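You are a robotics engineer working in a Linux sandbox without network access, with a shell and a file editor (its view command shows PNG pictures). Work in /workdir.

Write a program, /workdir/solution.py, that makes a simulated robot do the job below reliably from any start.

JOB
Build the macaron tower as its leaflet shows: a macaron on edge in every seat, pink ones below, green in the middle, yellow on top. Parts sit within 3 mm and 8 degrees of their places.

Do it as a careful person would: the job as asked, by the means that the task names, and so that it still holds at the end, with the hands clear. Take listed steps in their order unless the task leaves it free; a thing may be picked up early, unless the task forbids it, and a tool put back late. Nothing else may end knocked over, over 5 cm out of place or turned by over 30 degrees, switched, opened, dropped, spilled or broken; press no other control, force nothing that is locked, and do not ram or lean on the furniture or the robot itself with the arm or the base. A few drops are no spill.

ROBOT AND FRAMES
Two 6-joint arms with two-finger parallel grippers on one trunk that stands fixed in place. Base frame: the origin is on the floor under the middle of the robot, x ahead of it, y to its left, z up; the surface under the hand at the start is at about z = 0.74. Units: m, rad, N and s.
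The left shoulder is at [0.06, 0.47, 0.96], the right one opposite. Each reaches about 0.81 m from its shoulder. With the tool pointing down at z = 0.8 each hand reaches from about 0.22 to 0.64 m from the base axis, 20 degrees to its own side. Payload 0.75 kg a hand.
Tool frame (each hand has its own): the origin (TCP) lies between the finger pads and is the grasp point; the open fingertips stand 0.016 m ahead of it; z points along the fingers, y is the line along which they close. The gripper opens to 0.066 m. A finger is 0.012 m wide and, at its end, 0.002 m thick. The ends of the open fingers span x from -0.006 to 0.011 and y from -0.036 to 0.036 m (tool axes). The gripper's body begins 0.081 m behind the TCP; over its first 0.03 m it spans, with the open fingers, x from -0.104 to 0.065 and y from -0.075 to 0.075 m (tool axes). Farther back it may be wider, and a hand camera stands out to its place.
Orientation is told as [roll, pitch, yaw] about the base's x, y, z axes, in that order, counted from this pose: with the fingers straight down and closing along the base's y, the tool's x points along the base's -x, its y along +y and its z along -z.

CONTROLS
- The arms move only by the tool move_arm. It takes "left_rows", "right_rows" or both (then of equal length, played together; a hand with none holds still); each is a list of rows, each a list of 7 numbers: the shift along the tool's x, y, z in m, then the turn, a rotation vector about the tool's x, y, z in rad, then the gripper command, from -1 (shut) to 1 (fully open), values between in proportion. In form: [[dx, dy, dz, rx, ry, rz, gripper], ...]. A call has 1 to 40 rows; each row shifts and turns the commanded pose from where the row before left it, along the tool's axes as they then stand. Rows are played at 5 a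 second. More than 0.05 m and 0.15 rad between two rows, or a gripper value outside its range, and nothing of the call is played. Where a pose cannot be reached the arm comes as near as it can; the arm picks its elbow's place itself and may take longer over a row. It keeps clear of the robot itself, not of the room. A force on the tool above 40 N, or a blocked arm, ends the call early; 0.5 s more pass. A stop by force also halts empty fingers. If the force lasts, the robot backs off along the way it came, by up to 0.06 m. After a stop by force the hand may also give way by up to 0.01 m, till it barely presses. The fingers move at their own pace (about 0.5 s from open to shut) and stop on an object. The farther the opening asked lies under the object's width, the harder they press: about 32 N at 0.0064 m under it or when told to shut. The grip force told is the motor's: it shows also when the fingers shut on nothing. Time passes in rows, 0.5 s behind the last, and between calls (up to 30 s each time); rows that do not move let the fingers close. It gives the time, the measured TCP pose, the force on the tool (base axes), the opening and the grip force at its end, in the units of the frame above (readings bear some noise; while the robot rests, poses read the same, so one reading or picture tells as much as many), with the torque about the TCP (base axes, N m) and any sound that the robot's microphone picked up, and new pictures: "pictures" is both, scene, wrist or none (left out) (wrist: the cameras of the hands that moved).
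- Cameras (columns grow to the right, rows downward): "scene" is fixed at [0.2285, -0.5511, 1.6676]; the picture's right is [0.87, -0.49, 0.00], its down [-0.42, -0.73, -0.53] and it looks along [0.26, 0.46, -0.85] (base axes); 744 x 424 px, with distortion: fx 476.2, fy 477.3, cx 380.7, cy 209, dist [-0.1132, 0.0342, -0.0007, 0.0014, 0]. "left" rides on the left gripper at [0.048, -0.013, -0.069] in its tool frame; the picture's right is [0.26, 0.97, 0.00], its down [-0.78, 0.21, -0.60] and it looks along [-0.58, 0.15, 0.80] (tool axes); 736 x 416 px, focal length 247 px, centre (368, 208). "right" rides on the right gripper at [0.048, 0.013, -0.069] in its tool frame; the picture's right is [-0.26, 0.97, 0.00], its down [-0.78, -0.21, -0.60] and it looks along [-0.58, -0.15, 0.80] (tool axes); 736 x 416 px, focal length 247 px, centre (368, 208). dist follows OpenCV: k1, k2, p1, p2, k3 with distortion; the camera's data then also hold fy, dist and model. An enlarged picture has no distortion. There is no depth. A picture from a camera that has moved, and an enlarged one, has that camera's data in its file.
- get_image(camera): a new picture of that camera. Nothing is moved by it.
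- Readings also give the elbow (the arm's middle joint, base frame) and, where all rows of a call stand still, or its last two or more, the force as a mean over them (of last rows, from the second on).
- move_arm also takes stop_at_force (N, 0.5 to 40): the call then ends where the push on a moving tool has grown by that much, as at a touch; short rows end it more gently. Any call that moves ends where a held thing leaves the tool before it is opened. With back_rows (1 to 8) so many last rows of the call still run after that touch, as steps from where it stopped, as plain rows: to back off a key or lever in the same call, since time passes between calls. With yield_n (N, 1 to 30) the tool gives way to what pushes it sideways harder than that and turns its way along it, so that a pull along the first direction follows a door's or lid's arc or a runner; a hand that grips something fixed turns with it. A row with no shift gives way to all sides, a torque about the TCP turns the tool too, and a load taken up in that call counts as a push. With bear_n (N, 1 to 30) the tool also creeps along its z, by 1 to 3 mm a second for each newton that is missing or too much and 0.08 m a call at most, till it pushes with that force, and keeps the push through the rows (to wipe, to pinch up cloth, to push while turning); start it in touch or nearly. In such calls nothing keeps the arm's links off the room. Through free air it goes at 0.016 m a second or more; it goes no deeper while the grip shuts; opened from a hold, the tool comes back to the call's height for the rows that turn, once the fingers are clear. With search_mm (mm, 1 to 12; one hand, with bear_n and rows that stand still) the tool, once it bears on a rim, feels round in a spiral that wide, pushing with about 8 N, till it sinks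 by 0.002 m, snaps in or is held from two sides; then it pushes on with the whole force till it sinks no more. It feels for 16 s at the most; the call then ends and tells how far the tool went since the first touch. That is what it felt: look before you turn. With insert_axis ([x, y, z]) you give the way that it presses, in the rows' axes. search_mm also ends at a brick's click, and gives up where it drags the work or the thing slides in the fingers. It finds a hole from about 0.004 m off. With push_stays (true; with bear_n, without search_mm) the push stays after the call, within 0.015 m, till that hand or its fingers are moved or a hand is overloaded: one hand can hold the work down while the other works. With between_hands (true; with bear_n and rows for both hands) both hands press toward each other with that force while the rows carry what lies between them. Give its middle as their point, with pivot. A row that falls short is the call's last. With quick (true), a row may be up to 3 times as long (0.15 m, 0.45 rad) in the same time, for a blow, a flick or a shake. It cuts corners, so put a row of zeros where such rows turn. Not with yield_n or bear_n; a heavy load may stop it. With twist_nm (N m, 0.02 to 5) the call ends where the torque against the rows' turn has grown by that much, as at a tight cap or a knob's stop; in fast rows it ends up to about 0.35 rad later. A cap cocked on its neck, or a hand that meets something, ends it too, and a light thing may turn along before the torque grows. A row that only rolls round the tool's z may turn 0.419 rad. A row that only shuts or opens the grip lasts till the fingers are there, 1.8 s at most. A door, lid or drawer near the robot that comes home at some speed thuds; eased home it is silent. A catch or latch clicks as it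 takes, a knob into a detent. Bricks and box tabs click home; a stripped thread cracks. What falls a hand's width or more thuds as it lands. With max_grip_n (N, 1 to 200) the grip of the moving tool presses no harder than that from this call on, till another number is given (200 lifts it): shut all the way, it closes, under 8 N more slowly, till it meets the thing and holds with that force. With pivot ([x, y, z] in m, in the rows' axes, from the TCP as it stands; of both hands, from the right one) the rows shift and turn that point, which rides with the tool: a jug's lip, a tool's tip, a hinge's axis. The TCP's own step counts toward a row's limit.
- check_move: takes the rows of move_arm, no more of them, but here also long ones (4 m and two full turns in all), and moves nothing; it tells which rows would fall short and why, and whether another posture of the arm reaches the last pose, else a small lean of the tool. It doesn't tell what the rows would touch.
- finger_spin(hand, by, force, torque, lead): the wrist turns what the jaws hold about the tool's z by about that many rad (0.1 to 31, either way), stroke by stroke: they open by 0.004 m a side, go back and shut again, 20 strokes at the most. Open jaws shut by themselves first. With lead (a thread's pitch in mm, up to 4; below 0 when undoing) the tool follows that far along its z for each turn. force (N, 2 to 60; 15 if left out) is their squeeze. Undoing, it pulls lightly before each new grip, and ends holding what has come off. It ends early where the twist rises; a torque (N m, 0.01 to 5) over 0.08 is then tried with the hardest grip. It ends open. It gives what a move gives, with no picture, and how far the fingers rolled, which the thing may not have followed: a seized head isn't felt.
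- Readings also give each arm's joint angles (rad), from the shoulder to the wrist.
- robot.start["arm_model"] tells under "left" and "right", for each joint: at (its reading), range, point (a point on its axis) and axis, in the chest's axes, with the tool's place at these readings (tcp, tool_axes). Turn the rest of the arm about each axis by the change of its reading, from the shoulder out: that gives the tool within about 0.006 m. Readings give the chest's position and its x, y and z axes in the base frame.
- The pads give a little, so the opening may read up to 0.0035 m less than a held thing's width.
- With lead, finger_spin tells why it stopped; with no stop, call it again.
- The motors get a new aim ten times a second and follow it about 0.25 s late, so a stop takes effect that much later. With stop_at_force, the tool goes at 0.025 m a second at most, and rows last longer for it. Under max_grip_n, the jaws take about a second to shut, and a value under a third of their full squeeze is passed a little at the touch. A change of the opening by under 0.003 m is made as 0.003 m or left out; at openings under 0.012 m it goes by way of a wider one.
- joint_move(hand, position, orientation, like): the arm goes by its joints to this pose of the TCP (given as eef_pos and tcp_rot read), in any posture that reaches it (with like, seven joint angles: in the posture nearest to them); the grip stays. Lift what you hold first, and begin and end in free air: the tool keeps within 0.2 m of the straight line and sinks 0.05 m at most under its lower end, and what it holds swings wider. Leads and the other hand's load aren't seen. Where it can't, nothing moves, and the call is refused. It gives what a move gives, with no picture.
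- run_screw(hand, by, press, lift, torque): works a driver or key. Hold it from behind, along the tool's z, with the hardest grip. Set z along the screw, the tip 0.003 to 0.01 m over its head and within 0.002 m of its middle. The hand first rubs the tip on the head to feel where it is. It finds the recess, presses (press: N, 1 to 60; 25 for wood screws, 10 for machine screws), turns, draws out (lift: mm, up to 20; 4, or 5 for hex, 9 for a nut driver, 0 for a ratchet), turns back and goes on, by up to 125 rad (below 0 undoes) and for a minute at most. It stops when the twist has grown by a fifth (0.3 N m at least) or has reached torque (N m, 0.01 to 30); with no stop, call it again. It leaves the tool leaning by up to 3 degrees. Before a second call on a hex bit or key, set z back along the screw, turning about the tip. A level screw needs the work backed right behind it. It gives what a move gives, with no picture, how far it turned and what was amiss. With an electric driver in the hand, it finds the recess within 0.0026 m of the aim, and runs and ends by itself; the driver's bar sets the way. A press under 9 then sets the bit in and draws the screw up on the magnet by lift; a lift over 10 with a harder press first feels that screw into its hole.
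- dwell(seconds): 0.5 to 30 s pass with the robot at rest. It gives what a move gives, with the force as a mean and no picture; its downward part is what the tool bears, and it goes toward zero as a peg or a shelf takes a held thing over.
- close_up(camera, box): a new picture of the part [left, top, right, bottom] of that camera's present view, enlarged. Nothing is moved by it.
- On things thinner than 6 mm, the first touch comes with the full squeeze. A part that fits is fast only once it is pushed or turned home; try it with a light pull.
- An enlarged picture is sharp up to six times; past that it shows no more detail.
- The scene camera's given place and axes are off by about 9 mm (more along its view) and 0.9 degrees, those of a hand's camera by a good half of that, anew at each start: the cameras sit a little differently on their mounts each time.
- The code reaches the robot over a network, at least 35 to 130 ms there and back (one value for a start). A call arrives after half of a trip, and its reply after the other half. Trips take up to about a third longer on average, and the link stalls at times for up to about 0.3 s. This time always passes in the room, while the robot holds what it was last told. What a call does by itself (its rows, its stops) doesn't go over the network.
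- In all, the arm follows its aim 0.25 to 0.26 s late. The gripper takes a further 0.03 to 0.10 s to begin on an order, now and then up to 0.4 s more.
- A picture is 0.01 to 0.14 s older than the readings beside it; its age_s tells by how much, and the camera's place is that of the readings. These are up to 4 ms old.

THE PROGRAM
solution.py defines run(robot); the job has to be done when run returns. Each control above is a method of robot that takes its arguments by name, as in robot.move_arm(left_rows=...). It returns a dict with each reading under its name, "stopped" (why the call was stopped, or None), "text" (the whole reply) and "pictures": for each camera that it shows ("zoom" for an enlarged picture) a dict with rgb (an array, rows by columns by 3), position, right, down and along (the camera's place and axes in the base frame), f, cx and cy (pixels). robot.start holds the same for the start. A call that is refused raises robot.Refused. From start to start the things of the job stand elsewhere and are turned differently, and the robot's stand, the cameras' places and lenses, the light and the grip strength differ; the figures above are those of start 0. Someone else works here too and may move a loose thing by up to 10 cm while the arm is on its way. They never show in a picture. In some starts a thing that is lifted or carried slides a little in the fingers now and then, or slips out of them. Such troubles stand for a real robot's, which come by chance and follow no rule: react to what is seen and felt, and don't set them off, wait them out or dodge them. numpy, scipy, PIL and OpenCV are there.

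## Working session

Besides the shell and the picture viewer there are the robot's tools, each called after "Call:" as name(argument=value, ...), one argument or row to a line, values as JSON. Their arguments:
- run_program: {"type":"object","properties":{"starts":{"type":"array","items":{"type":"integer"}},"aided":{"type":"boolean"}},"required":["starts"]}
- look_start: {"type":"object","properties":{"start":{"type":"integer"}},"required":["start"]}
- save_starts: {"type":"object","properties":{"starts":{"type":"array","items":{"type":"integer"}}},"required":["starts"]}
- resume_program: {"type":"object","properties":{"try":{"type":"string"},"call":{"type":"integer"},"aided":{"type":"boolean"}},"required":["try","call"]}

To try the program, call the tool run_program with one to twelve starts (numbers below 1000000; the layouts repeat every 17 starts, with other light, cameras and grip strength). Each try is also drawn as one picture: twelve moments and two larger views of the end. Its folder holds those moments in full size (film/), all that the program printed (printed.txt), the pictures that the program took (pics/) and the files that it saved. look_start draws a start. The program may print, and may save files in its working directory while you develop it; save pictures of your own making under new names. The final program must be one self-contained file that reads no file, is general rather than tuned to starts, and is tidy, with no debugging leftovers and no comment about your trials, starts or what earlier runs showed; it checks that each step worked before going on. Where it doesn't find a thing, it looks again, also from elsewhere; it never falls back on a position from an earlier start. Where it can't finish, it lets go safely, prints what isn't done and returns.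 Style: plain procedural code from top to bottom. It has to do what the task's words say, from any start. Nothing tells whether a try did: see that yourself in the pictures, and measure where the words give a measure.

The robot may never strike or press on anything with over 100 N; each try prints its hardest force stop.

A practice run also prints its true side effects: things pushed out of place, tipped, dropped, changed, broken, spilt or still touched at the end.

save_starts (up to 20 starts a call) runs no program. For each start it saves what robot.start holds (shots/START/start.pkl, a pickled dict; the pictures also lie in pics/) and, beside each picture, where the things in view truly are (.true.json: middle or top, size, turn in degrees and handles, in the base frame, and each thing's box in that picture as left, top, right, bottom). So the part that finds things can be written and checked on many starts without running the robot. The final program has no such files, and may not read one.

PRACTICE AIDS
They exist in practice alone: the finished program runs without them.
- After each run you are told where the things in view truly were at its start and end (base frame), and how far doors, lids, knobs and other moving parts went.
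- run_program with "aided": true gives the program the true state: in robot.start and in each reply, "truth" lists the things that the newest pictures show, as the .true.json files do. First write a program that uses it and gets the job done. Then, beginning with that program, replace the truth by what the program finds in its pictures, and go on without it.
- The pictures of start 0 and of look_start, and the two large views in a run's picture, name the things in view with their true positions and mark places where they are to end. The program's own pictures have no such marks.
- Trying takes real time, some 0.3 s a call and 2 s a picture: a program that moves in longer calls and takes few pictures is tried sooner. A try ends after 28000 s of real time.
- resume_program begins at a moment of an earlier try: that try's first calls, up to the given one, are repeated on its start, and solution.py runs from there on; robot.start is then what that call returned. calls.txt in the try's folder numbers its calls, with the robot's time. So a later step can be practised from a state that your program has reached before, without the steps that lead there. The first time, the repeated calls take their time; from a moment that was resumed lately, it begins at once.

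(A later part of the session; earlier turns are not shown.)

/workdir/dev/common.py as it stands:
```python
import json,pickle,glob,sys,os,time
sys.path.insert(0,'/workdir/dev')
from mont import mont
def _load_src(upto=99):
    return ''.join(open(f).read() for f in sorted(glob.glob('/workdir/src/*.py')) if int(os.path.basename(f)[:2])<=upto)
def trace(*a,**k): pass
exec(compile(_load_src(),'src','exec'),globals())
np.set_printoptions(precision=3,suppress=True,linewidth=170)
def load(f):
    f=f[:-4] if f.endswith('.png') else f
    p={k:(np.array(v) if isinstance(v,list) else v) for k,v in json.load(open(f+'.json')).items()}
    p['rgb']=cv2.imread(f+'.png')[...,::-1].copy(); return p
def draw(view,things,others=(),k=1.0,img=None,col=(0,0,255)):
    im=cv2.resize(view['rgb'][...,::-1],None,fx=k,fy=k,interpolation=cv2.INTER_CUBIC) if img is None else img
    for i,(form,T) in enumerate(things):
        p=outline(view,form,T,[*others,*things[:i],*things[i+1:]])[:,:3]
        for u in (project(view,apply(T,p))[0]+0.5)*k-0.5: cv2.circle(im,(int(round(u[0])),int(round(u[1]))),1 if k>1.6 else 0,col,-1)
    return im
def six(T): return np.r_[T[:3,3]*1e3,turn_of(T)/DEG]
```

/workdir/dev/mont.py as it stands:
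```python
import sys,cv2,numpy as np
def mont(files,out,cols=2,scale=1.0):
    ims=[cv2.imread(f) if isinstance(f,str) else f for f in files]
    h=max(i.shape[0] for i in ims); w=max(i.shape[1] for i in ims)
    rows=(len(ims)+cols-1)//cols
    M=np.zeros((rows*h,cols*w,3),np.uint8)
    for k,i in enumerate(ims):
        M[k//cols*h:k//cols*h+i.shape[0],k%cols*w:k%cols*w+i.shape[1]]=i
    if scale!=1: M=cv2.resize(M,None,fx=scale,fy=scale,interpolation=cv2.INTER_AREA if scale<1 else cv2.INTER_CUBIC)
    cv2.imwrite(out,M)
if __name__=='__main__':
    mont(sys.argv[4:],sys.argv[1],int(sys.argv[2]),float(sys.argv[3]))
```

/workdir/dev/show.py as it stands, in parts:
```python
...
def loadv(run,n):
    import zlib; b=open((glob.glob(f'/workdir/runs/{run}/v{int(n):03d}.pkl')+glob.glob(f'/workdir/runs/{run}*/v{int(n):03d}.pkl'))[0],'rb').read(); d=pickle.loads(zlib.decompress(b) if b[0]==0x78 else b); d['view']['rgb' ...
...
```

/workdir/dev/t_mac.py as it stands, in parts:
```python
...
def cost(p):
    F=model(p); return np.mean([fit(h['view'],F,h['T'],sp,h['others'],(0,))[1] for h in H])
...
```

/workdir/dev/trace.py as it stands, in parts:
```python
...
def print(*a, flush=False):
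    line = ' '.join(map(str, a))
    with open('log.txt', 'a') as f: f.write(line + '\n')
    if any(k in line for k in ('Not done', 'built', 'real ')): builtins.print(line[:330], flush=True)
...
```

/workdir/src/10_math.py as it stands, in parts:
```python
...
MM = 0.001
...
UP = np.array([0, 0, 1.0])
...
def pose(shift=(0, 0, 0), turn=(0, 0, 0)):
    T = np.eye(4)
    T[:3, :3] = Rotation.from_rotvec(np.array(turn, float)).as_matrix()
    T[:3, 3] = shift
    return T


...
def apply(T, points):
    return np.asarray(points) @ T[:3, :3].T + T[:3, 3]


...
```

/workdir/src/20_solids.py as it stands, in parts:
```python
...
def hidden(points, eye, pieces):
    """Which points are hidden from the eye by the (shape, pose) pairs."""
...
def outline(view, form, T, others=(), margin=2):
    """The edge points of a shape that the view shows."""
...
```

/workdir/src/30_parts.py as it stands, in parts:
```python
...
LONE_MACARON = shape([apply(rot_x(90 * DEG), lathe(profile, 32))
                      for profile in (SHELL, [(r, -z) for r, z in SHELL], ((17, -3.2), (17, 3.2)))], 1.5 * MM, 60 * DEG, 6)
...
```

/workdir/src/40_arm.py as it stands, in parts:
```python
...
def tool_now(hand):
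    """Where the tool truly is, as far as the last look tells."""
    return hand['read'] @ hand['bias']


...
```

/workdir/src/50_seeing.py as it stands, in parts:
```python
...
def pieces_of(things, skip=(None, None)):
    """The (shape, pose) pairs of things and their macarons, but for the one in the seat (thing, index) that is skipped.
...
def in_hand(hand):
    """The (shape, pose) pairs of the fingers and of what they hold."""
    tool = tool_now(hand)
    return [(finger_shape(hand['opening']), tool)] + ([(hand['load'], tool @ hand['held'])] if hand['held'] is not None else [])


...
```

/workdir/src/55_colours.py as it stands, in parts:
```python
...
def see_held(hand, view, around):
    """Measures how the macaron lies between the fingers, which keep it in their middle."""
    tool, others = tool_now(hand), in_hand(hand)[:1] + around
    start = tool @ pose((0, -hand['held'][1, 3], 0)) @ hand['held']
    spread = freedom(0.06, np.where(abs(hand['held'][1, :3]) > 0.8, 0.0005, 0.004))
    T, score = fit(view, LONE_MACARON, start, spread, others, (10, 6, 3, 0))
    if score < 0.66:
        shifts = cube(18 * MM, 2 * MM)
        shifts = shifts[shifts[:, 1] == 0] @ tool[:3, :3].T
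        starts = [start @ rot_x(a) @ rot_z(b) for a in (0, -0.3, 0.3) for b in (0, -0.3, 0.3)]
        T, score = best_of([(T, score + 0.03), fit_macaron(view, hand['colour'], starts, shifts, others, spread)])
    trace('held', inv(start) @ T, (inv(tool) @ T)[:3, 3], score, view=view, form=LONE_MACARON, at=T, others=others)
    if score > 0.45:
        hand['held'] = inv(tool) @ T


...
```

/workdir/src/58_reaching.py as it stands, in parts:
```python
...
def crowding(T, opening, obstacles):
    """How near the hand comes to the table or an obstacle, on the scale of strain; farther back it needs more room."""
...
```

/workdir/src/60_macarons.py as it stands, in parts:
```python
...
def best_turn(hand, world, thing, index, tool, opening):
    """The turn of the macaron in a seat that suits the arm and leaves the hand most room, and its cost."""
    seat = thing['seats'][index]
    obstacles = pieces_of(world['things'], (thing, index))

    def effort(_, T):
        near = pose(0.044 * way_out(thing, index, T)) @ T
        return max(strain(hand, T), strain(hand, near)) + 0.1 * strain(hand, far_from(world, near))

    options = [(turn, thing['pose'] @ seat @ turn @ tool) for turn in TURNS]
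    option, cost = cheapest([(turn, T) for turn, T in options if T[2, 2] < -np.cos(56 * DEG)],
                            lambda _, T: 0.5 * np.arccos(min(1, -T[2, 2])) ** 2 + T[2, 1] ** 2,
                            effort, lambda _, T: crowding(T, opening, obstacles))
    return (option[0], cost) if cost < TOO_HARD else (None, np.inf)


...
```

```bash
cd /workdir && cat dev/trace.py dev/ev.sh dev/show.py && grep -n "=====" runs/030_start27/log.txt | tail -8
```

```text
# ---- development only
import pickle, time, os, zlib, base64
np.set_printoptions(precision=3, suppress=True, linewidth=200)
_T = {'n': 0, 'calls': 0, 'clock': 0, 'truth': None, 't0': time.time()}
_RESUME = None
import builtins
def print(*a, flush=False):
    line = ' '.join(map(str, a))
    with open('log.txt', 'a') as f: f.write(line + '\n')
    if any(k in line for k in ('Not done', 'built', 'real ')): builtins.print(line[:330], flush=True)
def _fmt(x):
    if isinstance(x, np.ndarray) and x.shape == (4, 4):
        return '[%s | %s]' % (' '.join('%.1f' % v for v in x[:3, 3] * 1e3), ' '.join('%.1f' % v for v in turn_of(x) / DEG))
    if isinstance(x, (float, np.floating)): return '%.4g' % x
    return str(x).replace('\n', '')
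class _Pk(pickle.Pickler):
    def persistent_id(s, o):
        if isinstance(o, _Spy): return 'robot'
        for k in ('BASE', 'MIDDLE', 'TOP', 'RACK'):
            for f in ('shape', 'seats'):
                if o is globals()[k][f]: return k + ' ' + f
        if isinstance(o, np.ndarray) and o.ndim == 3 and o.dtype == np.uint8: return 'img %d %d' % o.shape[:2]
def trace(*a, view=None, form=None, at=None, others=(), world=None, post=None):
    tag = ''
    if post is not None: world = post
    if world is not None:
        with open('ck%04d.pkl' % _T['calls'], 'wb') as f: _Pk(f).dump(world)
    if view is not None:
        _T['n'] += 1; tag = 'v%03d' % _T['n']
        at = a[2] if at is None else at
        with open(tag + '.pkl', 'wb') as f:
            small = lambda F: {'hulls': [(p.astype(np.float32), m, r) for p, m, r in F['hulls']], 'edges': F['edges'].astype(np.float32)}
            f.write(zlib.compress(pickle.dumps(dict(jpg=cv2.imencode('.png', view['rgb'])[1], view={k: view[k] for k in ('pose', 'f', 'centre')}, form=small(form), at=at, others=[(small(blank(F)), T) for F, T in others], what=str(a[:2]), truth=_T['truth'])), 1))
    print('%4d %4.0fs' % (_T['calls'], _T['clock']), *map(_fmt, a), tag, flush=True)
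    if post is not None and _T['truth'] and _POST: _post(post)
_POST = True
def _post(world):
    """True state: every macaron against the nearest true seat."""
    seen = {}; robot = world['robot'].r
    for cam in ('scene', 'left', 'right'):
        _T['calls'] += 1
        for t in robot.get_image(camera=cam).get('truth') or []: seen[(t['name'], tuple(t['centre']))] = t
    seats = []
    for t in seen.values():
        K = {'tower base': BASE, 'middle tier': MIDDLE, 'top tier': TOP}.get(t['name'])
        if K:
            print('   true', t['name'], t['centre'], t['yaw'], t['tilt'])
            seats += [(K['name'], pose((*t['centre'][:2], t['foot_top_z'][0])) @ rot_z(t['yaw'] * DEG) @ S) for S in K['seats']]
        if t['name'] == 'macaron rack': seats += [('rack', pose((*t['centre'][:2], TABLE)) @ rot_z((t['yaw'] + 90) * DEG) @ S) for S in SLOTS]
    seats += [('rack', r['pose'] @ S) for r in world['racks'] for S in SLOTS]
    out = []
    for t in seen.values():
        if t['name'] == 'macaron' and seats:
            d, n = min((norm(S[:3, 3] - t['centre']) * 1e3, n) for n, S in seats)
            out.append('%s %.1f/%d' % (n[0], d, min(t['tilt'], 180 - t['tilt'])) if d < 3 or (n == 'rack' and d < 22 and abs(t['centre'][2] - 0.768) < 0.002) else '?? %s %s tilt %s' % (t['centre'], t['yaw'], t['tilt']))
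    print('   TRUE macarons', len(out), sorted(o for o in out if o[0] != 'r'), flush=True)
def _moved(truth):
    for t in truth:
        if t['name'] == 'macaron': continue
        key = t['name'] + (' L' if t['name'] == 'macaron rack' and t['centre'][1] > 0 else '')
        old = _T.setdefault('things', {}).get(key); _T['things'][key] = t
        if old and 'centre' in t and (norm(np.subtract(old['centre'][:2], t['centre'][:2])) > 0.004 or t.get('tilt') != old.get('tilt') and abs(t.get('tilt', 0) - old.get('tilt', 0)) > 5):
            print('%4d      MOVED' % _T['calls'], key, old['centre'], old.get('yaw'), '->', t['centre'], t.get('yaw'), t.get('tilt'), flush=True)
class _Spy:
    def __init__(s, r): s.r = r; s.start = r.start; s.Refused = r.Refused
    def __getattr__(s, n):
        def f(**k):
            _T['calls'] += 1
            r = getattr(s.r, n)(**k); _T['clock'] = r.get('clock', _T['clock'])
            if r.get('truth'): _T['truth'] = r['truth']; _moved(r['truth'])
            extra = [l for l in r['text'].split('\n') if l and not l.startswith(('clock', 'left_', 'right_', 'chest', 'left joints', 'right joints'))]
            if n in ('move_arm', 'joint_move') and (extra or r['stopped']): trace('!!!', r['stopped'], extra)
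            return r
        return f
_run = run
def run(robot):
    spy = _Spy(robot)
    if _RESUME:
        import io
        class U(pickle.Unpickler):
            def persistent_load(s, p):
                p = p.split()
                return spy if p[0] == 'robot' else np.zeros((int(p[1]), int(p[2]), 3), np.uint8) if p[0] == 'img' else globals()[p[0]][p[1]]
        _T['calls'] = _RESUME[0]
        globals().get('_experiment', lambda w: finish(w, build(w)))(_fix(U(io.BytesIO(zlib.decompress(base64.b64decode(_RESUME[1])))).load()))
    else: _run(spy)
    print('real %.0f s, cpu %.0f s' % (time.time() - _T['t0'], time.process_time()))
def _fix(w):
    """Brings a world from an older checkpoint up to date."""
    w.setdefault('out of reach', [])
    for t in w['things']: t.setdefault('failed', [])
    for h in w['hands']:
        if 'offset' not in h:
            read = h['lens']['pose'] @ inv(h['given'])
            h['given'] = h['given'].copy(); h['given'][:3, 3] = 0.048, -0.013 * h['sign'], -0.069
            h['offset'] = read @ h['given'] @ inv(h['lens']['pose'])
    return w
#!/bin/bash
# ev.sh RUN : the troubles of a run, briefly
awk '/ plan /{plan=$0} / target /{t=$0; if (plan !~ /plan (left|right) 0 0\./ && plan !~ /plan (left|right) [5-8] 1\./) print t} / plan /{if ($0 !~ /plan (left|right) 0 0\./ && $0 !~ /plan (left|right) [5-8] 1\./) print} /DROP|BADLY|BLOCKED|TAKE FAILED|TIER FAILED|left the tool|out of reach|force/{print substr($0,1,130)} /PUT FAILED/{if ($5>0) print} /TRUE mac/{ if (match($0,/\?\?[^\x27]*/)) print "        ", substr($0,RSTART,RLENGTH)} /STRAY\?/{ n=NF; if ($(n-2)>0.45) print}' /workdir/runs/$1/log.txt | cut -c1-140
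from common import *
def loadv(run,n):
    import zlib; b=open((glob.glob(f'/workdir/runs/{run}/v{int(n):03d}.pkl')+glob.glob(f'/workdir/runs/{run}*/v{int(n):03d}.pkl'))[0],'rb').read(); d=pickle.loads(zlib.decompress(b) if b[0]==0x78 else b); d['view']['rgb']=cv2.imdecode(d['jpg'],1); return d
if __name__=='__main__':
    ims=[]; k=float(os.environ.get('K',1)); cols=int(os.environ.get('C',2))
    for n in sys.argv[2:]:
        d=loadv(sys.argv[1],n); v=d['view']; v['rgb']=(255*(v['rgb']/255.)**0.75).astype(np.uint8)
        im=draw(v,[(d['form'],d['at'])] if not os.environ.get('RAW') else [],d['others'],k=k); im=cv2.resize(im,(int(736*k),int(416*k))) if im.shape[1]!=int(736*k) or im.shape[0]!=int(416*k) else im
        cv2.putText(im,n,(5,20),0,0.7,(255,255,255),2); ims.append(im)
    while len(ims)%cols: ims.append(ims[0]*0)
    cv2.imwrite('/tmp/m.png',np.vstack([np.hstack(ims[i:i+cols]) for i in range(0,len(ims),cols)]))
474: 604 1046s ===== green 0 0 0 
477: 608 1058s ===== green 0 0 0 
513: 655 1155s ===== yellow 3 3 0 
538: 690 1214s ===== yellow 2 2 0 
563: 725 1271s ===== yellow 1 1 0 
615: 776 1374s ===== yellow 1 0 1 
627: 785 1386s ===== yellow 0 0 1 
630: 787 1402s ===== yellow 0 0 1 
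```

```bash
cd /workdir && tail -n 75 runs/030_start27/log.txt | cut -c1-220
```

```text
 725 1271s ===== yellow 1 1 0 
 725 1271s plan right 7 1.592 
 729 1287s look rack [17.1 -2.9 1.1 | 1.3 -2.7 -1.0] 0.8187 v249
 729 1287s miss [-11.4 3.8 -208.5 | -2.8 1.7 0.1] 
 731 1290s look rack [4.0 -0.8 -0.1 | -0.1 0.1 -0.5] 0.6354 v250
 731 1290s miss [-1.1 3.7 -1.3 | -0.7 -0.2 -0.2] 
 735 1295s lined [0.1 -0.0 0.0 | -0.0 0.0 -0.3] 
 736 1295s look rack [-0.0 -0.9 1.0 | -0.2 0.6 0.4] 0.6635 v251
 736 1295s miss [-0.7 0.4 0.7 | 0.5 -0.2 -0.0] 
 738 1298s end [1.0 2.0 1.9 | -0.6 0.2 0.1] 
 740 1301s grip 0.0407 
 742 1303s target top tier 2 0.6406 
 744 1309s look top tier [10.5 0.7 3.3 | -0.3 -0.3 7.4] 0.695 v252
 744 1309s held [0.2 0.8 -5.1 | -2.9 -0.0 0.1] [ 0.005 -0.     0.019] 0.6825 v253
 744 1309s miss [-5.9 -7.6 -79.4 | 3.4 3.8 5.9] 
 746 1312s look top tier [-2.4 -1.2 -1.0 | -0.1 0.4 -0.4] 0.7635 v254
 746 1312s held [0.2 0.1 0.1 | 0.5 0.0 -0.1] [ 0.004 -0.     0.019] 0.6704 v255
 746 1312s miss [-2.6 1.2 -9.3 | -0.6 -0.5 0.1] 
 748 1315s lined [-0.5 -0.3 -0.1 | 0.1 0.1 0.0] 
 749 1315s look top tier [-0.2 0.2 -0.1 | -0.0 -0.1 0.3] 0.7083 v256
 749 1315s held [-0.2 2.8 -2.6 | -3.2 0.0 2.0] [0.002 0.    0.022] 0.7321 v257
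 749 1315s miss [-3.5 0.2 3.7 | -0.3 3.4 -1.8] 
 751 1319s lined [-0.2 -0.3 0.2 | -0.4 -0.1 0.2] 
 752 1319s look top tier [0.2 0.6 0.7 | -2.3 -0.1 -0.4] 0.6902 v258
 752 1319s held [-0.2 -0.1 -0.1 | -0.5 -0.0 0.5] [0.003 0.    0.022] 0.6906 v259
 752 1319s miss [-2.5 -0.2 3.6 | -0.7 2.7 -0.7] 
 753      MOVED top tier [0.335, 0.037, 0.904] -23.0 -> [0.332, 0.038, 0.905] -23.0 9
 756 1324s lined [-0.6 -0.5 0.0 | -0.3 -0.1 -0.1] 
 757 1324s look top tier [-0.4 0.2 0.1 | -2.4 0.9 -0.0] 0.7171 v260
 757 1324s held [0.0 -2.1 1.9 | -25.8 -1.5 -18.6] [ 0.004 -0.     0.02 ] 0.693 v261
 757 1324s PUT FAILED 0.0407 [348.4 43.6 933.7 | -11.2 150.9 5.2] 
 759 1331s look top tier [8.3 -7.2 5.4 | -0.5 -2.2 0.4] 0.6618 v262
 759 1331s target top tier 2 0.634 
 761 1343s look top tier [-2.6 3.6 -2.4 | -0.3 1.7 -1.9] 0.7922 v263
 761 1343s held [0.4 -0.3 -0.0 | 28.9 -0.5 15.3] [ 0.004 -0.     0.019] 0.6894 v264
 761 1343s PUT FAILED 0.0407 [262.5 5.7 1008.3 | -30.1 120.7 13.1] 
 763 1349s look top tier [5.0 -5.5 6.3 | -0.6 -2.2 2.0] 0.654 v265
 763 1349s target top tier 2 0.6346 
 765 1360s look top tier [-0.6 -1.6 3.3 | -0.5 -0.1 -0.8] 0.7195 v266
 765 1360s held [0.2 -0.3 0.1 | 0.0 -0.0 -0.4] [ 0.004 -0.     0.019] 0.7084 v267
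 765 1360s miss [-2.7 1.7 -76.5 | 0.3 0.9 -0.8] 
 767 1363s look top tier [-1.8 0.0 -0.6 | -0.0 0.1 0.3] 0.7611 v268
 767 1363s held [0.2 -0.1 0.7 | 0.3 -0.0 -0.1] [ 0.004 -0.     0.019] 0.693 v269
 767 1363s miss [-2.4 1.4 -8.3 | 0.1 -0.2 0.5] 
 769 1366s lined [-0.4 -0.1 -0.0 | -0.0 -0.1 0.4] 
 770 1366s look top tier [-0.5 -0.0 0.3 | -0.1 0.0 -0.2] 0.7088 v270
 770 1366s held [0.2 0.1 -0.3 | -1.3 0.0 0.2] [ 0.004 -0.     0.019] 0.6824 v271
 770 1366s miss [-0.8 0.2 0.5 | -0.2 1.2 0.1] 
 772 1370s end [0.5 0.2 -0.3 | 0.0 0.1 -0.0] 
 776 1374s look top tier [0.4 0.2 0.4 | 0.2 0.1 0.4] 0.7553 v272
 776 1374s seated top tier 2 [-0.1 0.8 -3.0 | 1.4 0.0 0.1] 1.5 0 0.7249 v273
 776 1374s BADLY SEATED top tier 2 
 776 1374s ===== yellow 1 0 1 
 776 1374s LOST [0.365 0.046 0.92 ] 
   true tower base [0.337, 0.037, 0.78] 97.0 0
   true middle tier [0.337, 0.037, 0.842] 97.0 0
   true top tier [0.337, 0.037, 0.903] -23.0 0
   TRUE macarons 14 ['b 0.9/80', 'b 1.1/80', 'b 1.1/80', 'b 1.1/80', 'b 1.1/80', 'b 1.1/80', 'b 1.6/80', 'b 1.8/80', 'm 1.0/80', 'm 1.0/80', 'm 1.2/80', 'm 1.3/80', 'm 1.3/80', 'm 1.3/80']
 783 1386s look rack [-21.7 -16.8 7.3 | -3.5 -0.2 -6.2] 0.7736 v274
 783 1386s look base [-3.9 3.4 9.9 | 1.5 1.3 -7.0] 0.6524 v275
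 783 1386s patches v276
 784 1386s STRAY? [0.329 0.051 0.958] [-0.  0.  1.] [0.006 0.207] 0.202 0.202 v277
 785 1386s STRAY? [0.363 0.038 0.895] [-0.981 -0.07  -0.183] [-0.     0.133] 0.6582 0.3367 v278
 785 1386s seated top tier 2 [-1.4 -1.5 4.8 | 0.5 -0.0 -0.1] 2.3 0.9952 0.6598 v279
 785 1386s ===== yellow 0 0 1 
 787 1402s look top tier [-7.0 0.5 3.8 | 0.1 1.6 -0.2] 0.6718 v280
 787 1402s count top tier [1.    0.999 0.922] 
 787 1402s ===== yellow 0 0 1 
 788 1414s END 
   true tower base [0.337, 0.037, 0.78] 97.0 0
   true middle tier [0.337, 0.037, 0.842] 97.0 0
   true top tier [0.337, 0.037, 0.903] -23.0 0
   TRUE macarons 13 ['b 0.8/80', 'b 0.9/80', 'b 1.1/80', 'b 1.1/80', 'b 1.1/80', 'b 1.1/80', 'b 1.1/80', 'b 1.6/80', 'b 1.8/80', 'm 1.0/80', 'm 1.2/80', 'm 1.3/80', 'm 1.3/80']
The tower is built.
real 3021 s, cpu 388 s
```

```bash
cd /workdir/dev && python3 show.py 030_start27 253 255 257 259 261 264 269 273
```

```text
(no output)
```

View /tmp/m.png

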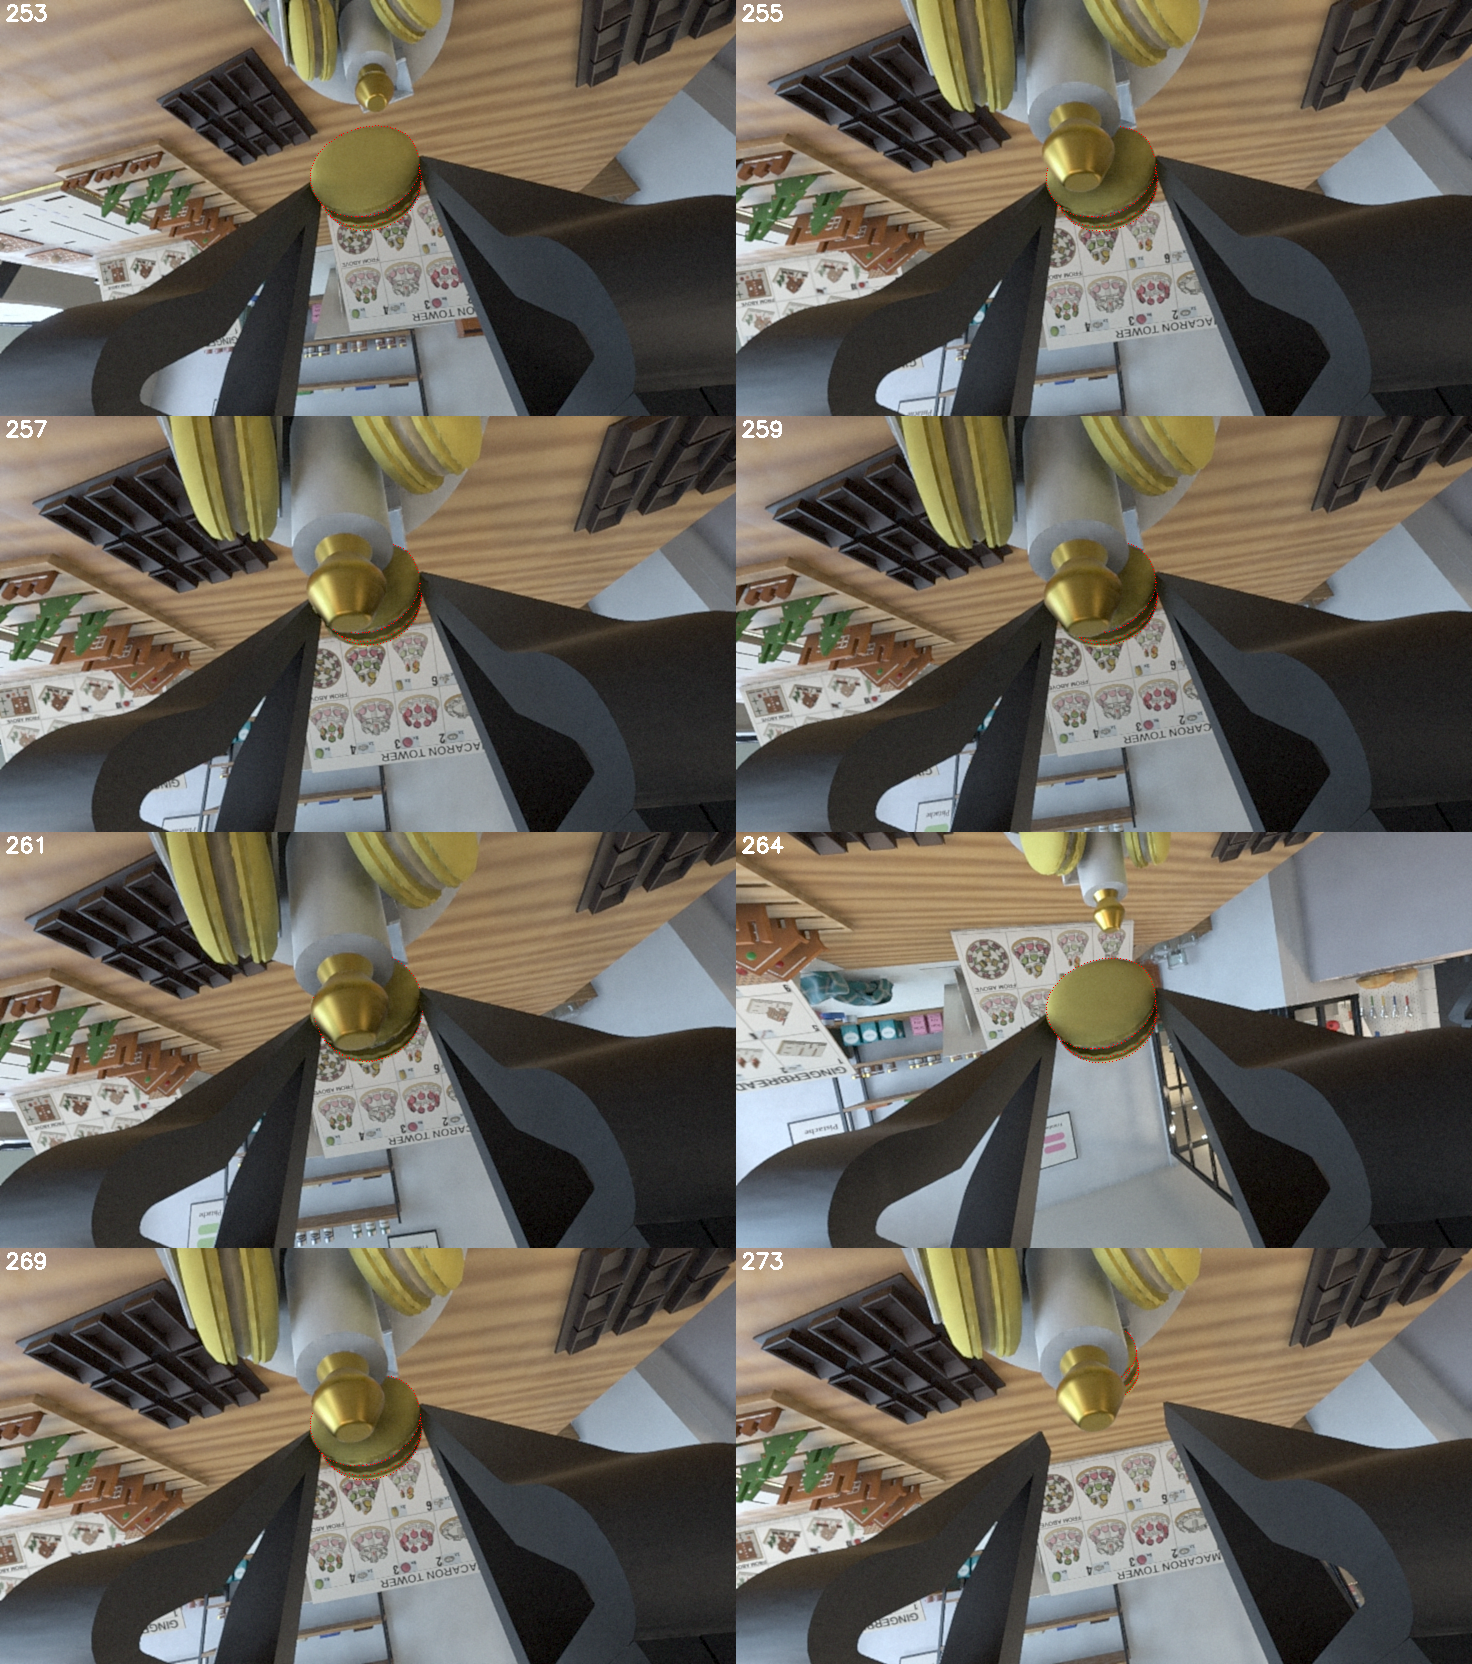

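```bash
cd /workdir/dev && cat common.py | head -40; cat > t_heldshown.py <<'EOF'
from common import *
from show import loadv
import re
for run in sorted(glob.glob('/workdir/runs/030_start*')):
    run=os.path.basename(run); stage=''
    for l in open(f'/workdir/runs/{run}/log.txt'):
        if '#####' in l: stage=l.split('#####')[1].strip()
        if ' plan ' in l: plan=l.split('plan')[1].strip()
        if ' held ' in l and stage!='the pink macarons':
            n=int(l.split()[-1][1:]); d=loadv(run,n)
            a=outline(d['view'],LONE_MACARON,d['at'],d['others'])[:,13].sum(); b=outline(d['view'],LONE_MACARON,d['at'],d['others'][:1])[:,13].sum()
            if a/b<0.97: print(run,stage[4:10],plan,'%.2f'%(a/b),l.strip()[10:])
EOF
python3 t_heldshown.py; grep -h "MOVED top" ../runs/030*/log.txt | awk '$NF>2'; for r in ../runs/030*; do awk '/#####/{s=$0} / plan /{if (s ~ /yellow/) printf "%s %s %s; ", $4,$5,$6} END{print ""}' $r/log.txt; done
```

```text
import json,pickle,glob,sys,os,time
sys.path.insert(0,'/workdir/dev')
from mont import mont
def _load_src(upto=99):
    return ''.join(open(f).read() for f in sorted(glob.glob('/workdir/src/*.py')) if int(os.path.basename(f)[:2])<=upto)
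def trace(*a,**k): pass
exec(compile(_load_src(),'src','exec'),globals())
np.set_printoptions(precision=3,suppress=True,linewidth=170)
def load(f):
    f=f[:-4] if f.endswith('.png') else f
    p={k:(np.array(v) if isinstance(v,list) else v) for k,v in json.load(open(f+'.json')).items()}
    p['rgb']=cv2.imread(f+'.png')[...,::-1].copy(); return p
def draw(view,things,others=(),k=1.0,img=None,col=(0,0,255)):
    im=cv2.resize(view['rgb'][...,::-1],None,fx=k,fy=k,interpolation=cv2.INTER_CUBIC) if img is None else img
    for i,(form,T) in enumerate(things):
        p=outline(view,form,T,[*others,*things[:i],*things[i+1:]])[:,:3]
        for u in (project(view,apply(T,p))[0]+0.5)*k-0.5: cv2.circle(im,(int(round(u[0])),int(round(u[1]))),1 if k>1.6 else 0,col,-1)
    return im
def six(T): return np.r_[T[:3,3]*1e3,turn_of(T)/DEG]
030_start25 yellow right 5 1.426 0.95 held [0.1 -0.0 0.0 | -0.1 0.0 0.0] [ 0.003 -0.     0.013] 0.7634 v233
030_start25 yellow left 5 1.443 0.92 held [-0.0 -0.0 0.0 | -0.1 0.0 0.1] [0.003 0.    0.014] 0.6812 v244
030_start25 yellow right 5 1.429 0.93 held [0.1 -0.0 -0.1 | -0.3 0.0 -0.0] [ 0.003 -0.     0.015] 0.7081 v254
030_start25 yellow right 5 1.429 0.94 held [0.1 0.0 0.1 | 0.2 0.0 0.0] [ 0.003 -0.     0.015] 0.7123 v256
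 662      MOVED top tier [0.664, -0.218, 0.821] -7.0 -> [0.35, 0.063, 0.935] 58.0 3
 632      MOVED top tier [0.653, -0.142, 0.82] -88.0 -> [0.319, 0.022, 0.932] -24.0 3
 753      MOVED top tier [0.335, 0.037, 0.904] -23.0 -> [0.332, 0.038, 0.905] -23.0 9
 658      MOVED top tier [0.692, -0.217, 0.821] -93.0 -> [0.352, 0.009, 0.938] -73.0 4
 662      MOVED top tier [0.62, -0.205, 0.821] -118.0 -> [0.334, 0.009, 0.932] -101.0 3
 634      MOVED top tier [0.681, -0.154, 0.825] -93.0 -> [0.334, -0.004, 0.94] -112.0 3
right 5 1.426; left 5 1.443; right 5 1.429; 
right 6 1.69; left 6 1.31; right 5 1.528; 
right 7 1.393; left 6 1.302; right 7 1.592; 
right 6 1.44; left 5 1.405; right 5 1.471; 
right 5 1.394; left 6 1.329; right 5 1.482; 
right 5 1.397; left 6 1.353; right 5 1.585; 
right 5 1.507; left 6 1.331; right 5 1.819; 
right 6 1.445; left 5 1.43; right 7 1.413; Traceback (most recent call last):
  File "/workdir/dev/t_heldshown.py", line 10, in <module>
    n=int(l.split()[-1][1:]); d=loadv(run,n)
ValueError: invalid literal for int() with base 10: "ne']"
```

```bash
cd /workdir/dev && sed -i "s/if ' held ' in l and/if 's held ' in l and/; s/<0.97/<0.85/" t_heldshown.py && python3 t_heldshown.py
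```

```text
030_start27 yellow right 7 1.592 0.84 held [0.2 0.1 0.1 | 0.5 0.0 -0.1] [ 0.004 -0.     0.019] 0.6704 v255
030_start27 yellow right 7 1.592 0.69 held [-0.2 2.8 -2.6 | -3.2 0.0 2.0] [0.002 0.    0.022] 0.7321 v257
030_start27 yellow right 7 1.592 0.63 held [-0.2 -0.1 -0.1 | -0.5 -0.0 0.5] [0.003 0.    0.022] 0.6906 v259
030_start27 yellow right 7 1.592 0.71 held [0.0 -2.1 1.9 | -25.8 -1.5 -18.6] [ 0.004 -0.     0.02 ] 0.693 v261
030_start27 yellow right 7 1.592 0.81 held [0.2 0.1 -0.3 | -1.3 0.0 0.2] [ 0.004 -0.     0.019] 0.6824 v271
```

```bash
cd /workdir && cat dev/t_plan2.py dev/ck.py && python3 - <<'EOF'
import re
p='/workdir/src/60_macarons.py'; s=open(p).read()
s=s.replace('''    """The turn of the macaron in a seat that suits the arm and leaves the hand most room, and its cost."""
    seat = thing['seats'][index]
    obstacles = pieces_of(world['things'], (thing, index))
''','''    """The turn of the macaron in a seat that suits the arm, its camera and the room that there is, and its cost."""
    seat = thing['seats'][index]
    obstacles = pieces_of(world['things'], (thing, index))
    crown = apply(thing['pose'] @ seat, [(x * MM, 0, 0) for x in (-10, 0, 10)]) + 15 * MM * UP
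''')
s=s.replace('''                            effort, lambda _, T: crowding(T, opening, obstacles))''','''                            effort, lambda _, T: hidden(crown, (T @ hand['mount'])[:3, 3], obstacles).mean(),
                            lambda _, T: crowding(T, opening, obstacles))''')
open(p,'w').write(s)
p='/workdir/src/55_colours.py'; s=open(p).read()
s=s.replace('''    """Measures how the macaron lies between the fingers, which keep it in their middle."""
    tool, others = tool_now(hand), in_hand(hand)[:1] + around
    start = tool @ pose((0, -hand['held'][1, 3], 0)) @ hand['held']
''','''    """Measures how the macaron lies between the fingers, which keep it in their middle, unless other things hide it."""
    tool, others = tool_now(hand), in_hand(hand)[:1] + around
    start = tool @ pose((0, -hand['held'][1, 3], 0)) @ hand['held']
    if len(outline(view, LONE_MACARON, start, others)) < 0.87 * len(outline(view, LONE_MACARON, start, others[:1])):
        return
''')
open(p,'w').write(s)
EOF
cd dev; time python3 t_plan2.py 030_start27 725
```

```text
from ck import *
run,n=sys.argv[1],int(sys.argv[2]); w=cks(run)[n]
tier,colour={4:(w['base'],'pink'),6:(w['middle'],'green'),8:(w['top'],'yellow')}[w['step']]
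for h in w['hands']: h['bias']=np.eye(4)
src=[(t,k) for t in [*filter(is_stray,w['things']),*w['racks']] for k,c in enumerate(t['filled']) if c==colour][0]
print('source',(src[0]['pose']@src[0]['seats'][src[1]])[:3,3],(src[0]['pose']@src[0]['seats'][src[1]])[:3,1],'racks',[r['pose'][:3,3] for r in w['racks']],[r['filled'] for r in w['racks']])
TOO_HARD=99
for hand in w['hands']:
    for i,hold in enumerate(HOLDS):
        c=best_turn(hand,w,*src,hold['tool'],hold['before'])[1]
        if c>6: continue
        f=lambda t,ks:min([best_turn(hand,w,t,k,hold['tool'],hold['after'])[1] for k in ks] or [np.inf])
        print(hand['side'],i,'take %.2f'%c,'seat %.2f'%f(tier,[k for k,c in enumerate(tier['filled']) if not c]),'racks',*['%.2f'%f(r,[k for k,c in enumerate(r['filled']) if not c]) for r in w['racks']],'spot',*['%.2f'%f(s,[0]) for s in free_spots(w)],flush=True)
print([s['pose'][:2,3] for s in free_spots(w)])
from show import *
class U(pickle.Unpickler):
    def persistent_load(s, p):
        p = p.split()
        return None if p[0] == 'robot' else np.zeros((int(p[1]), int(p[2]), 3), np.uint8) if p[0] == 'img' else globals()[p[0]][p[1]]
def cks(run): return {int(f[-8:-4]):U(open(f,'rb')).load() for f in sorted(glob.glob(f'/workdir/runs/{run}*/ck*.pkl'))}
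if __name__=='__main__':
  for side in (0,1):
    for run in sys.argv[1:]:
      for n,w in cks(run).items():
        h=w['hands'][side]; j=np.delete(h['reply'][h['side']+'_joint angles'],2)*np.where([1,0,0,1,0,1],-h['sign'],1)
        print(n,h['side'],(h['lag'].T*1e3).round().astype(int).tolist(),'bias',six(h['bias']).round(1),'q-j',((h['q']-j)*1e3).round(1))
source [ 0.486 -0.089  0.768] [-0.22   0.976 -0.   ] racks [array([0.458, 0.365, 0.74 ]), array([ 0.453, -0.149,  0.74 ])] [[None, None, None, None, None, None, None, None, None], [None, None, None, None, None, None, None, None, 'yellow']]
right 0 take 0.38 seat inf racks inf 0.30 spot inf inf inf inf
right 3 take 1.09 seat inf racks inf 1.12 spot inf inf inf inf
right 4 take 0.69 seat inf racks inf 0.77 spot inf inf inf inf
right 5 take 0.46 seat 0.63 racks inf 0.53 spot inf inf inf inf
right 6 take 0.59 seat 0.55 racks inf 0.42 spot inf inf inf inf
right 7 take 0.46 seat 0.86 racks inf 0.52 spot inf inf inf inf
right 8 take 0.69 seat 1.71 racks inf 0.78 spot inf inf inf inf
right 9 take 1.05 seat inf racks inf 1.14 spot inf inf inf inf
[array([0.3  , 0.237]), array([0.3  , 0.301]), array([0.3  , 0.365]), array([0.5  , 0.172])]
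real	0m12.830s
user	0m12.928s
sys	0m0.059s
```

```bash
cd /workdir/dev && cat t_drift.py && python3 t_drift.py 030_start32 030_start31 2>&1 | tail -20; sed -n '/=====/,$p' ../runs/030_start32/log.txt | sed -n '1,75p' | cut -c1-150
```

```text
import re,sys,glob,numpy as np
np.set_printoptions(precision=2,suppress=True,linewidth=200)
def P(l):
    m=re.search(r'\[([-\d. ]+)\|([-\d. ]+)\]',l); return np.array((m[1]+m[2]).split(),float)
n=np.linalg.norm
for d in sorted(sum((glob.glob(f'/workdir/runs/{r}*') for r in sys.argv[1:]),[])):
    L=[l for l in open(d+'/log.txt').read().split('\n') if 'MOVED' not in l]; D=[];E=[];N=[];c=0
    for i,l in enumerate(L):
        if ' lined ' in l and ' look ' in L[i+1]:
            j=i+2 if ' miss ' in L[i+2] else i+3
            if ' miss ' in L[j] and n(P(L[i+1])[:3])<0.4 and n(P(L[i+1])[3:])<0.3: D.append(P(L[j])[:3]-P(l)[:3])
        if ' miss ' in l: c+=1
        if ' end ' in l: E.append(P(l)[:3]); N.append(c); c=0
    D=np.array(D);E=np.array(E)
    print(d[-11:],len(D),'drift pct',np.percentile(n(D,axis=1),[50,75,90,100]),'end xy',np.percentile(n(E[:,:2],axis=1),[50,75,90,100]),'end y',np.percentile(abs(E[:,1]),[50,90]),'looks',np.percentile(N,[50,90]))
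030_start31 29 drift pct [0.36 0.75 1.18 1.53] end xy [0.67 0.94 1.39 2.19] end y [0.3 0.9] looks [3.  3.2]
030_start32 40 drift pct [2.05 2.68 2.98 3.23] end xy [0.71 1.12 1.42 2.31] end y [0.4  0.84] looks [3.  4.2]
  55  141s ===== pink 9 9 0 
  55  141s plan left 0 0.8578 
  58  154s look rack [-0.9 0.9 2.0 | 0.1 -0.5 -0.2] 0.7752 v014
  58  154s miss [-8.7 -2.5 -82.3 | 0.3 0.1 0.1] 
  60  157s look rack [-0.5 -0.9 0.2 | -0.1 0.1 -0.2] 0.7019 v015
  60  157s miss [1.4 0.3 -6.6 | -0.3 0.2 -0.6] 
  64  162s lined [0.7 0.1 0.1 | -0.1 0.2 0.1] 
  65  162s look rack [-0.1 0.0 -0.2 | 0.0 0.0 0.0] 0.6693 v016
  65  162s miss [0.5 -0.6 0.5 | -0.1 0.2 -0.0] 
  67  166s end [0.3 -0.4 0.2 | 0.1 0.1 -0.0] 
  68  169s grip 0.0226 
  70  171s target base 1 0.5249 
  72  179s look base [3.2 -4.6 1.2 | -0.4 -1.3 -0.3] 0.7001 v017
  72  179s held [2.5 0.3 0.8 | 1.4 -0.0 2.5] [0.002 0.    0.017] 0.6922 v018
  72  179s miss [-7.6 -4.2 -69.4 | -1.5 -1.7 -2.8] 
  74  183s look base [-0.6 -0.4 -0.2 | -0.0 0.0 -0.1] 0.7043 v019
  74  183s held [0.7 0.0 -1.1 | 0.1 0.0 -1.5] [0.001 0.    0.018] 0.678 v020
  74  183s miss [-1.6 2.7 -4.7 | -0.0 -0.2 1.4] 
  76  186s lined [0.0 0.2 0.1 | 0.1 0.1 -0.2] 
  77  186s look base [-0.2 -0.2 0.1 | -0.0 0.0 0.0] 0.7196 v021
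  77  186s held [0.4 0.1 -1.1 | -0.3 -0.0 -0.2] [0.    0.    0.019] 0.6919 v022
  77  186s miss [-2.5 2.0 1.0 | 0.5 0.2 -0.0] 
  83  194s lined [0.5 0.6 -0.8 | -0.3 0.1 -0.2] 
  84  194s look base [0.1 -0.0 0.2 | 0.0 -0.0 -0.0] 0.7126 v023
  84  194s held [-0.8 0.1 1.0 | 0.5 0.0 0.2] [0.001 0.    0.018] 0.6878 v024
  84  194s miss [-0.9 1.9 -2.0 | -0.8 -0.0 -0.3] 
  90  202s lined [-0.7 -0.1 -0.2 | -0.1 -0.1 -0.0] 
  91  202s look base [-0.0 0.3 -0.3 | 0.0 -0.0 0.0] 0.7038 v025
  91  202s held [0.6 0.1 -0.5 | -0.4 -0.0 -0.2] [0.001 0.    0.018] 0.6734 v026
  91  202s miss [-3.5 1.8 0.3 | 0.3 -0.2 0.2] 
  93  205s lined [-0.4 0.2 0.1 | -0.1 0.1 0.1] 
  94  205s look base [-0.1 -0.2 0.2 | -0.0 0.0 -0.0] 0.7049 v027
  94  205s held [0.0 0.1 -0.1 | 0.0 0.0 0.0] [0.001 0.    0.018] 0.6773 v028
  94  205s miss [-3.0 1.6 0.6 | -0.1 -0.0 -0.1] 
  96  208s lined [-0.3 0.5 0.1 | -0.1 0.1 0.0] 
  97  208s look base [-0.1 0.1 0.3 | 0.0 -0.0 -0.0] 0.7078 v029
  97  208s held [-0.8 0.1 1.1 | 0.6 0.0 0.3] [0.001 0.    0.017] 0.6863 v030
  97  208s miss [-1.8 2.0 -1.3 | -0.7 0.0 -0.3] 
  99  212s end [0.7 -0.4 -0.6 | 0.2 0.0 0.0] 
 103  216s look base [0.5 0.1 -0.2 | -0.1 -0.2 0.0] 0.6903 v031
 103  216s seated base 1 [1.2 -0.9 2.3 | -2.3 -0.0 1.6] 1.5 1 0.7772 v032
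 103  216s ===== pink 8 8 0 
 103  216s plan left 0 0.8253 
 106  229s look rack [4.0 3.0 1.3 | 1.0 -0.3 0.3] 0.772 v033
 106  229s miss [0.6 -3.0 -83.5 | 0.8 -0.3 0.9] 
 108  231s look rack [-0.8 -0.3 -0.0 | -0.2 -0.1 -0.1] 0.695 v034
 108  231s miss [1.1 0.3 -6.0 | -0.3 0.5 -0.6] 
 114  238s lined [-0.3 0.8 -0.6 | 0.1 -0.0 -0.1] 
 115  238s look rack [0.4 0.1 0.1 | -0.1 -0.2 0.1] 0.6883 v035
 115  238s miss [-0.4 0.3 -0.9 | -0.1 0.2 -0.1] 
 117  242s end [-0.1 0.1 -0.3 | 0.0 -0.1 0.1] 
 118  244s grip 0.0227 
 120  246s target base 2 0.4959 
 122  252s look base [4.1 0.8 1.5 | -0.2 -1.3 0.2] 0.6826 v036
 122  252s held [1.5 0.2 0.3 | -1.5 0.0 -0.3] [0.002 0.    0.017] 0.6908 v037
 122  252s miss [-4.8 2.4 -70.0 | 2.4 -1.0 0.2] 
 124  256s look base [-0.4 0.0 -0.2 | 0.1 0.1 -0.2] 0.6727 v038
 124  256s held [-0.1 0.2 0.0 | 0.1 -0.0 -0.2] [0.003 0.    0.017] 0.6624 v039
 124  256s miss [-2.5 1.9 -5.9 | 0.0 -0.1 0.2] 
 128  261s lined [-0.5 0.5 0.1 | 0.0 0.1 -0.1] 
 129  261s look base [0.1 -0.2 0.6 | -0.1 0.0 0.0] 0.6575 v040
 129  261s held [0.0 0.3 -0.2 | 0.2 -0.0 -0.1] [0.003 0.    0.017] 0.6876 v041
 129  261s miss [-2.9 1.5 0.4 | -0.2 0.1 -0.1] 
 135  269s lined [0.4 0.2 -0.5 | 0.0 -0.1 0.2] 
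 136  269s look base [-0.3 -0.1 -0.3 | -0.0 -0.0 -0.0] 0.6437 v042
 136  269s held [0.0 0.2 0.1 | -0.1 -0.0 0.0] [0.003 0.    0.017] 0.6821 v043
 136  269s miss [-2.2 0.9 -0.9 | 0.1 -0.1 0.1] 
 138  272s lined [0.3 -0.2 0.4 | 0.1 0.1 -0.1] 
 139  272s look base [-0.0 0.0 0.1 | 0.1 0.0 -0.0] 0.6446 v044
 139  272s held [0.1 0.2 -0.1 | -0.1 -0.0 -0.0] [0.002 0.    0.017] 0.6616 v045
 139  272s miss [-2.5 0.5 0.6 | -0.0 0.1 -0.3] 
 141  276s lined [-0.7 0.2 0.5 | -0.0 -0.0 0.1] 
 142  276s look base [0.2 0.1 0.1 | -0.1 0.1 -0.0] 0.6284 v046
 142  276s held [-0.1 0.2 0.2 | 0.1 0.0 0.1] [0.003 0.    0.017] 0.6642 v047
 142  276s miss [-3.5 1.1 0.2 | -0.1 0.0 -0.1] 
```

```bash
cd /workdir && ls runs/030_start32 | grep -v '^v\|^ck' ; ls runs/030_start32/pics | head; sed -n '70,80p' runs/030_start32/calls.txt | cut -c1-300; cat runs/030_start32/pics/$(ls runs/030_start32/pics | grep json | sed -n 30p); grep calibrate runs/030_start32/log.txt
```

```text
calls.txt
film
film.png
log.txt
pics
printed.txt
solution.py
000_left.json
000_left.png
000_right.json
000_right.png
000_scene.json
000_scene.png
001_left.json
001_left.png
002_right.json
002_right.png
70 171.2 s move_arm
71 179.2 s move_arm
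72 179.3 s get_image
73 182.6 s move_arm
74 182.7 s get_image
75 185.1 s move_arm
76 186.1 s move_arm
77 186.3 s get_image
78 188.6 s move_arm
79 189.7 s move_arm
80 190.7 s move_arm
   1    0s calibrate left [-8.4 3.9 10.0 | 0.2 -0.0 0.6] 0.7026 
   2    0s calibrate right [-3.7 0.9 4.8 | -0.1 -0.3 -0.5] 0.7377 
```

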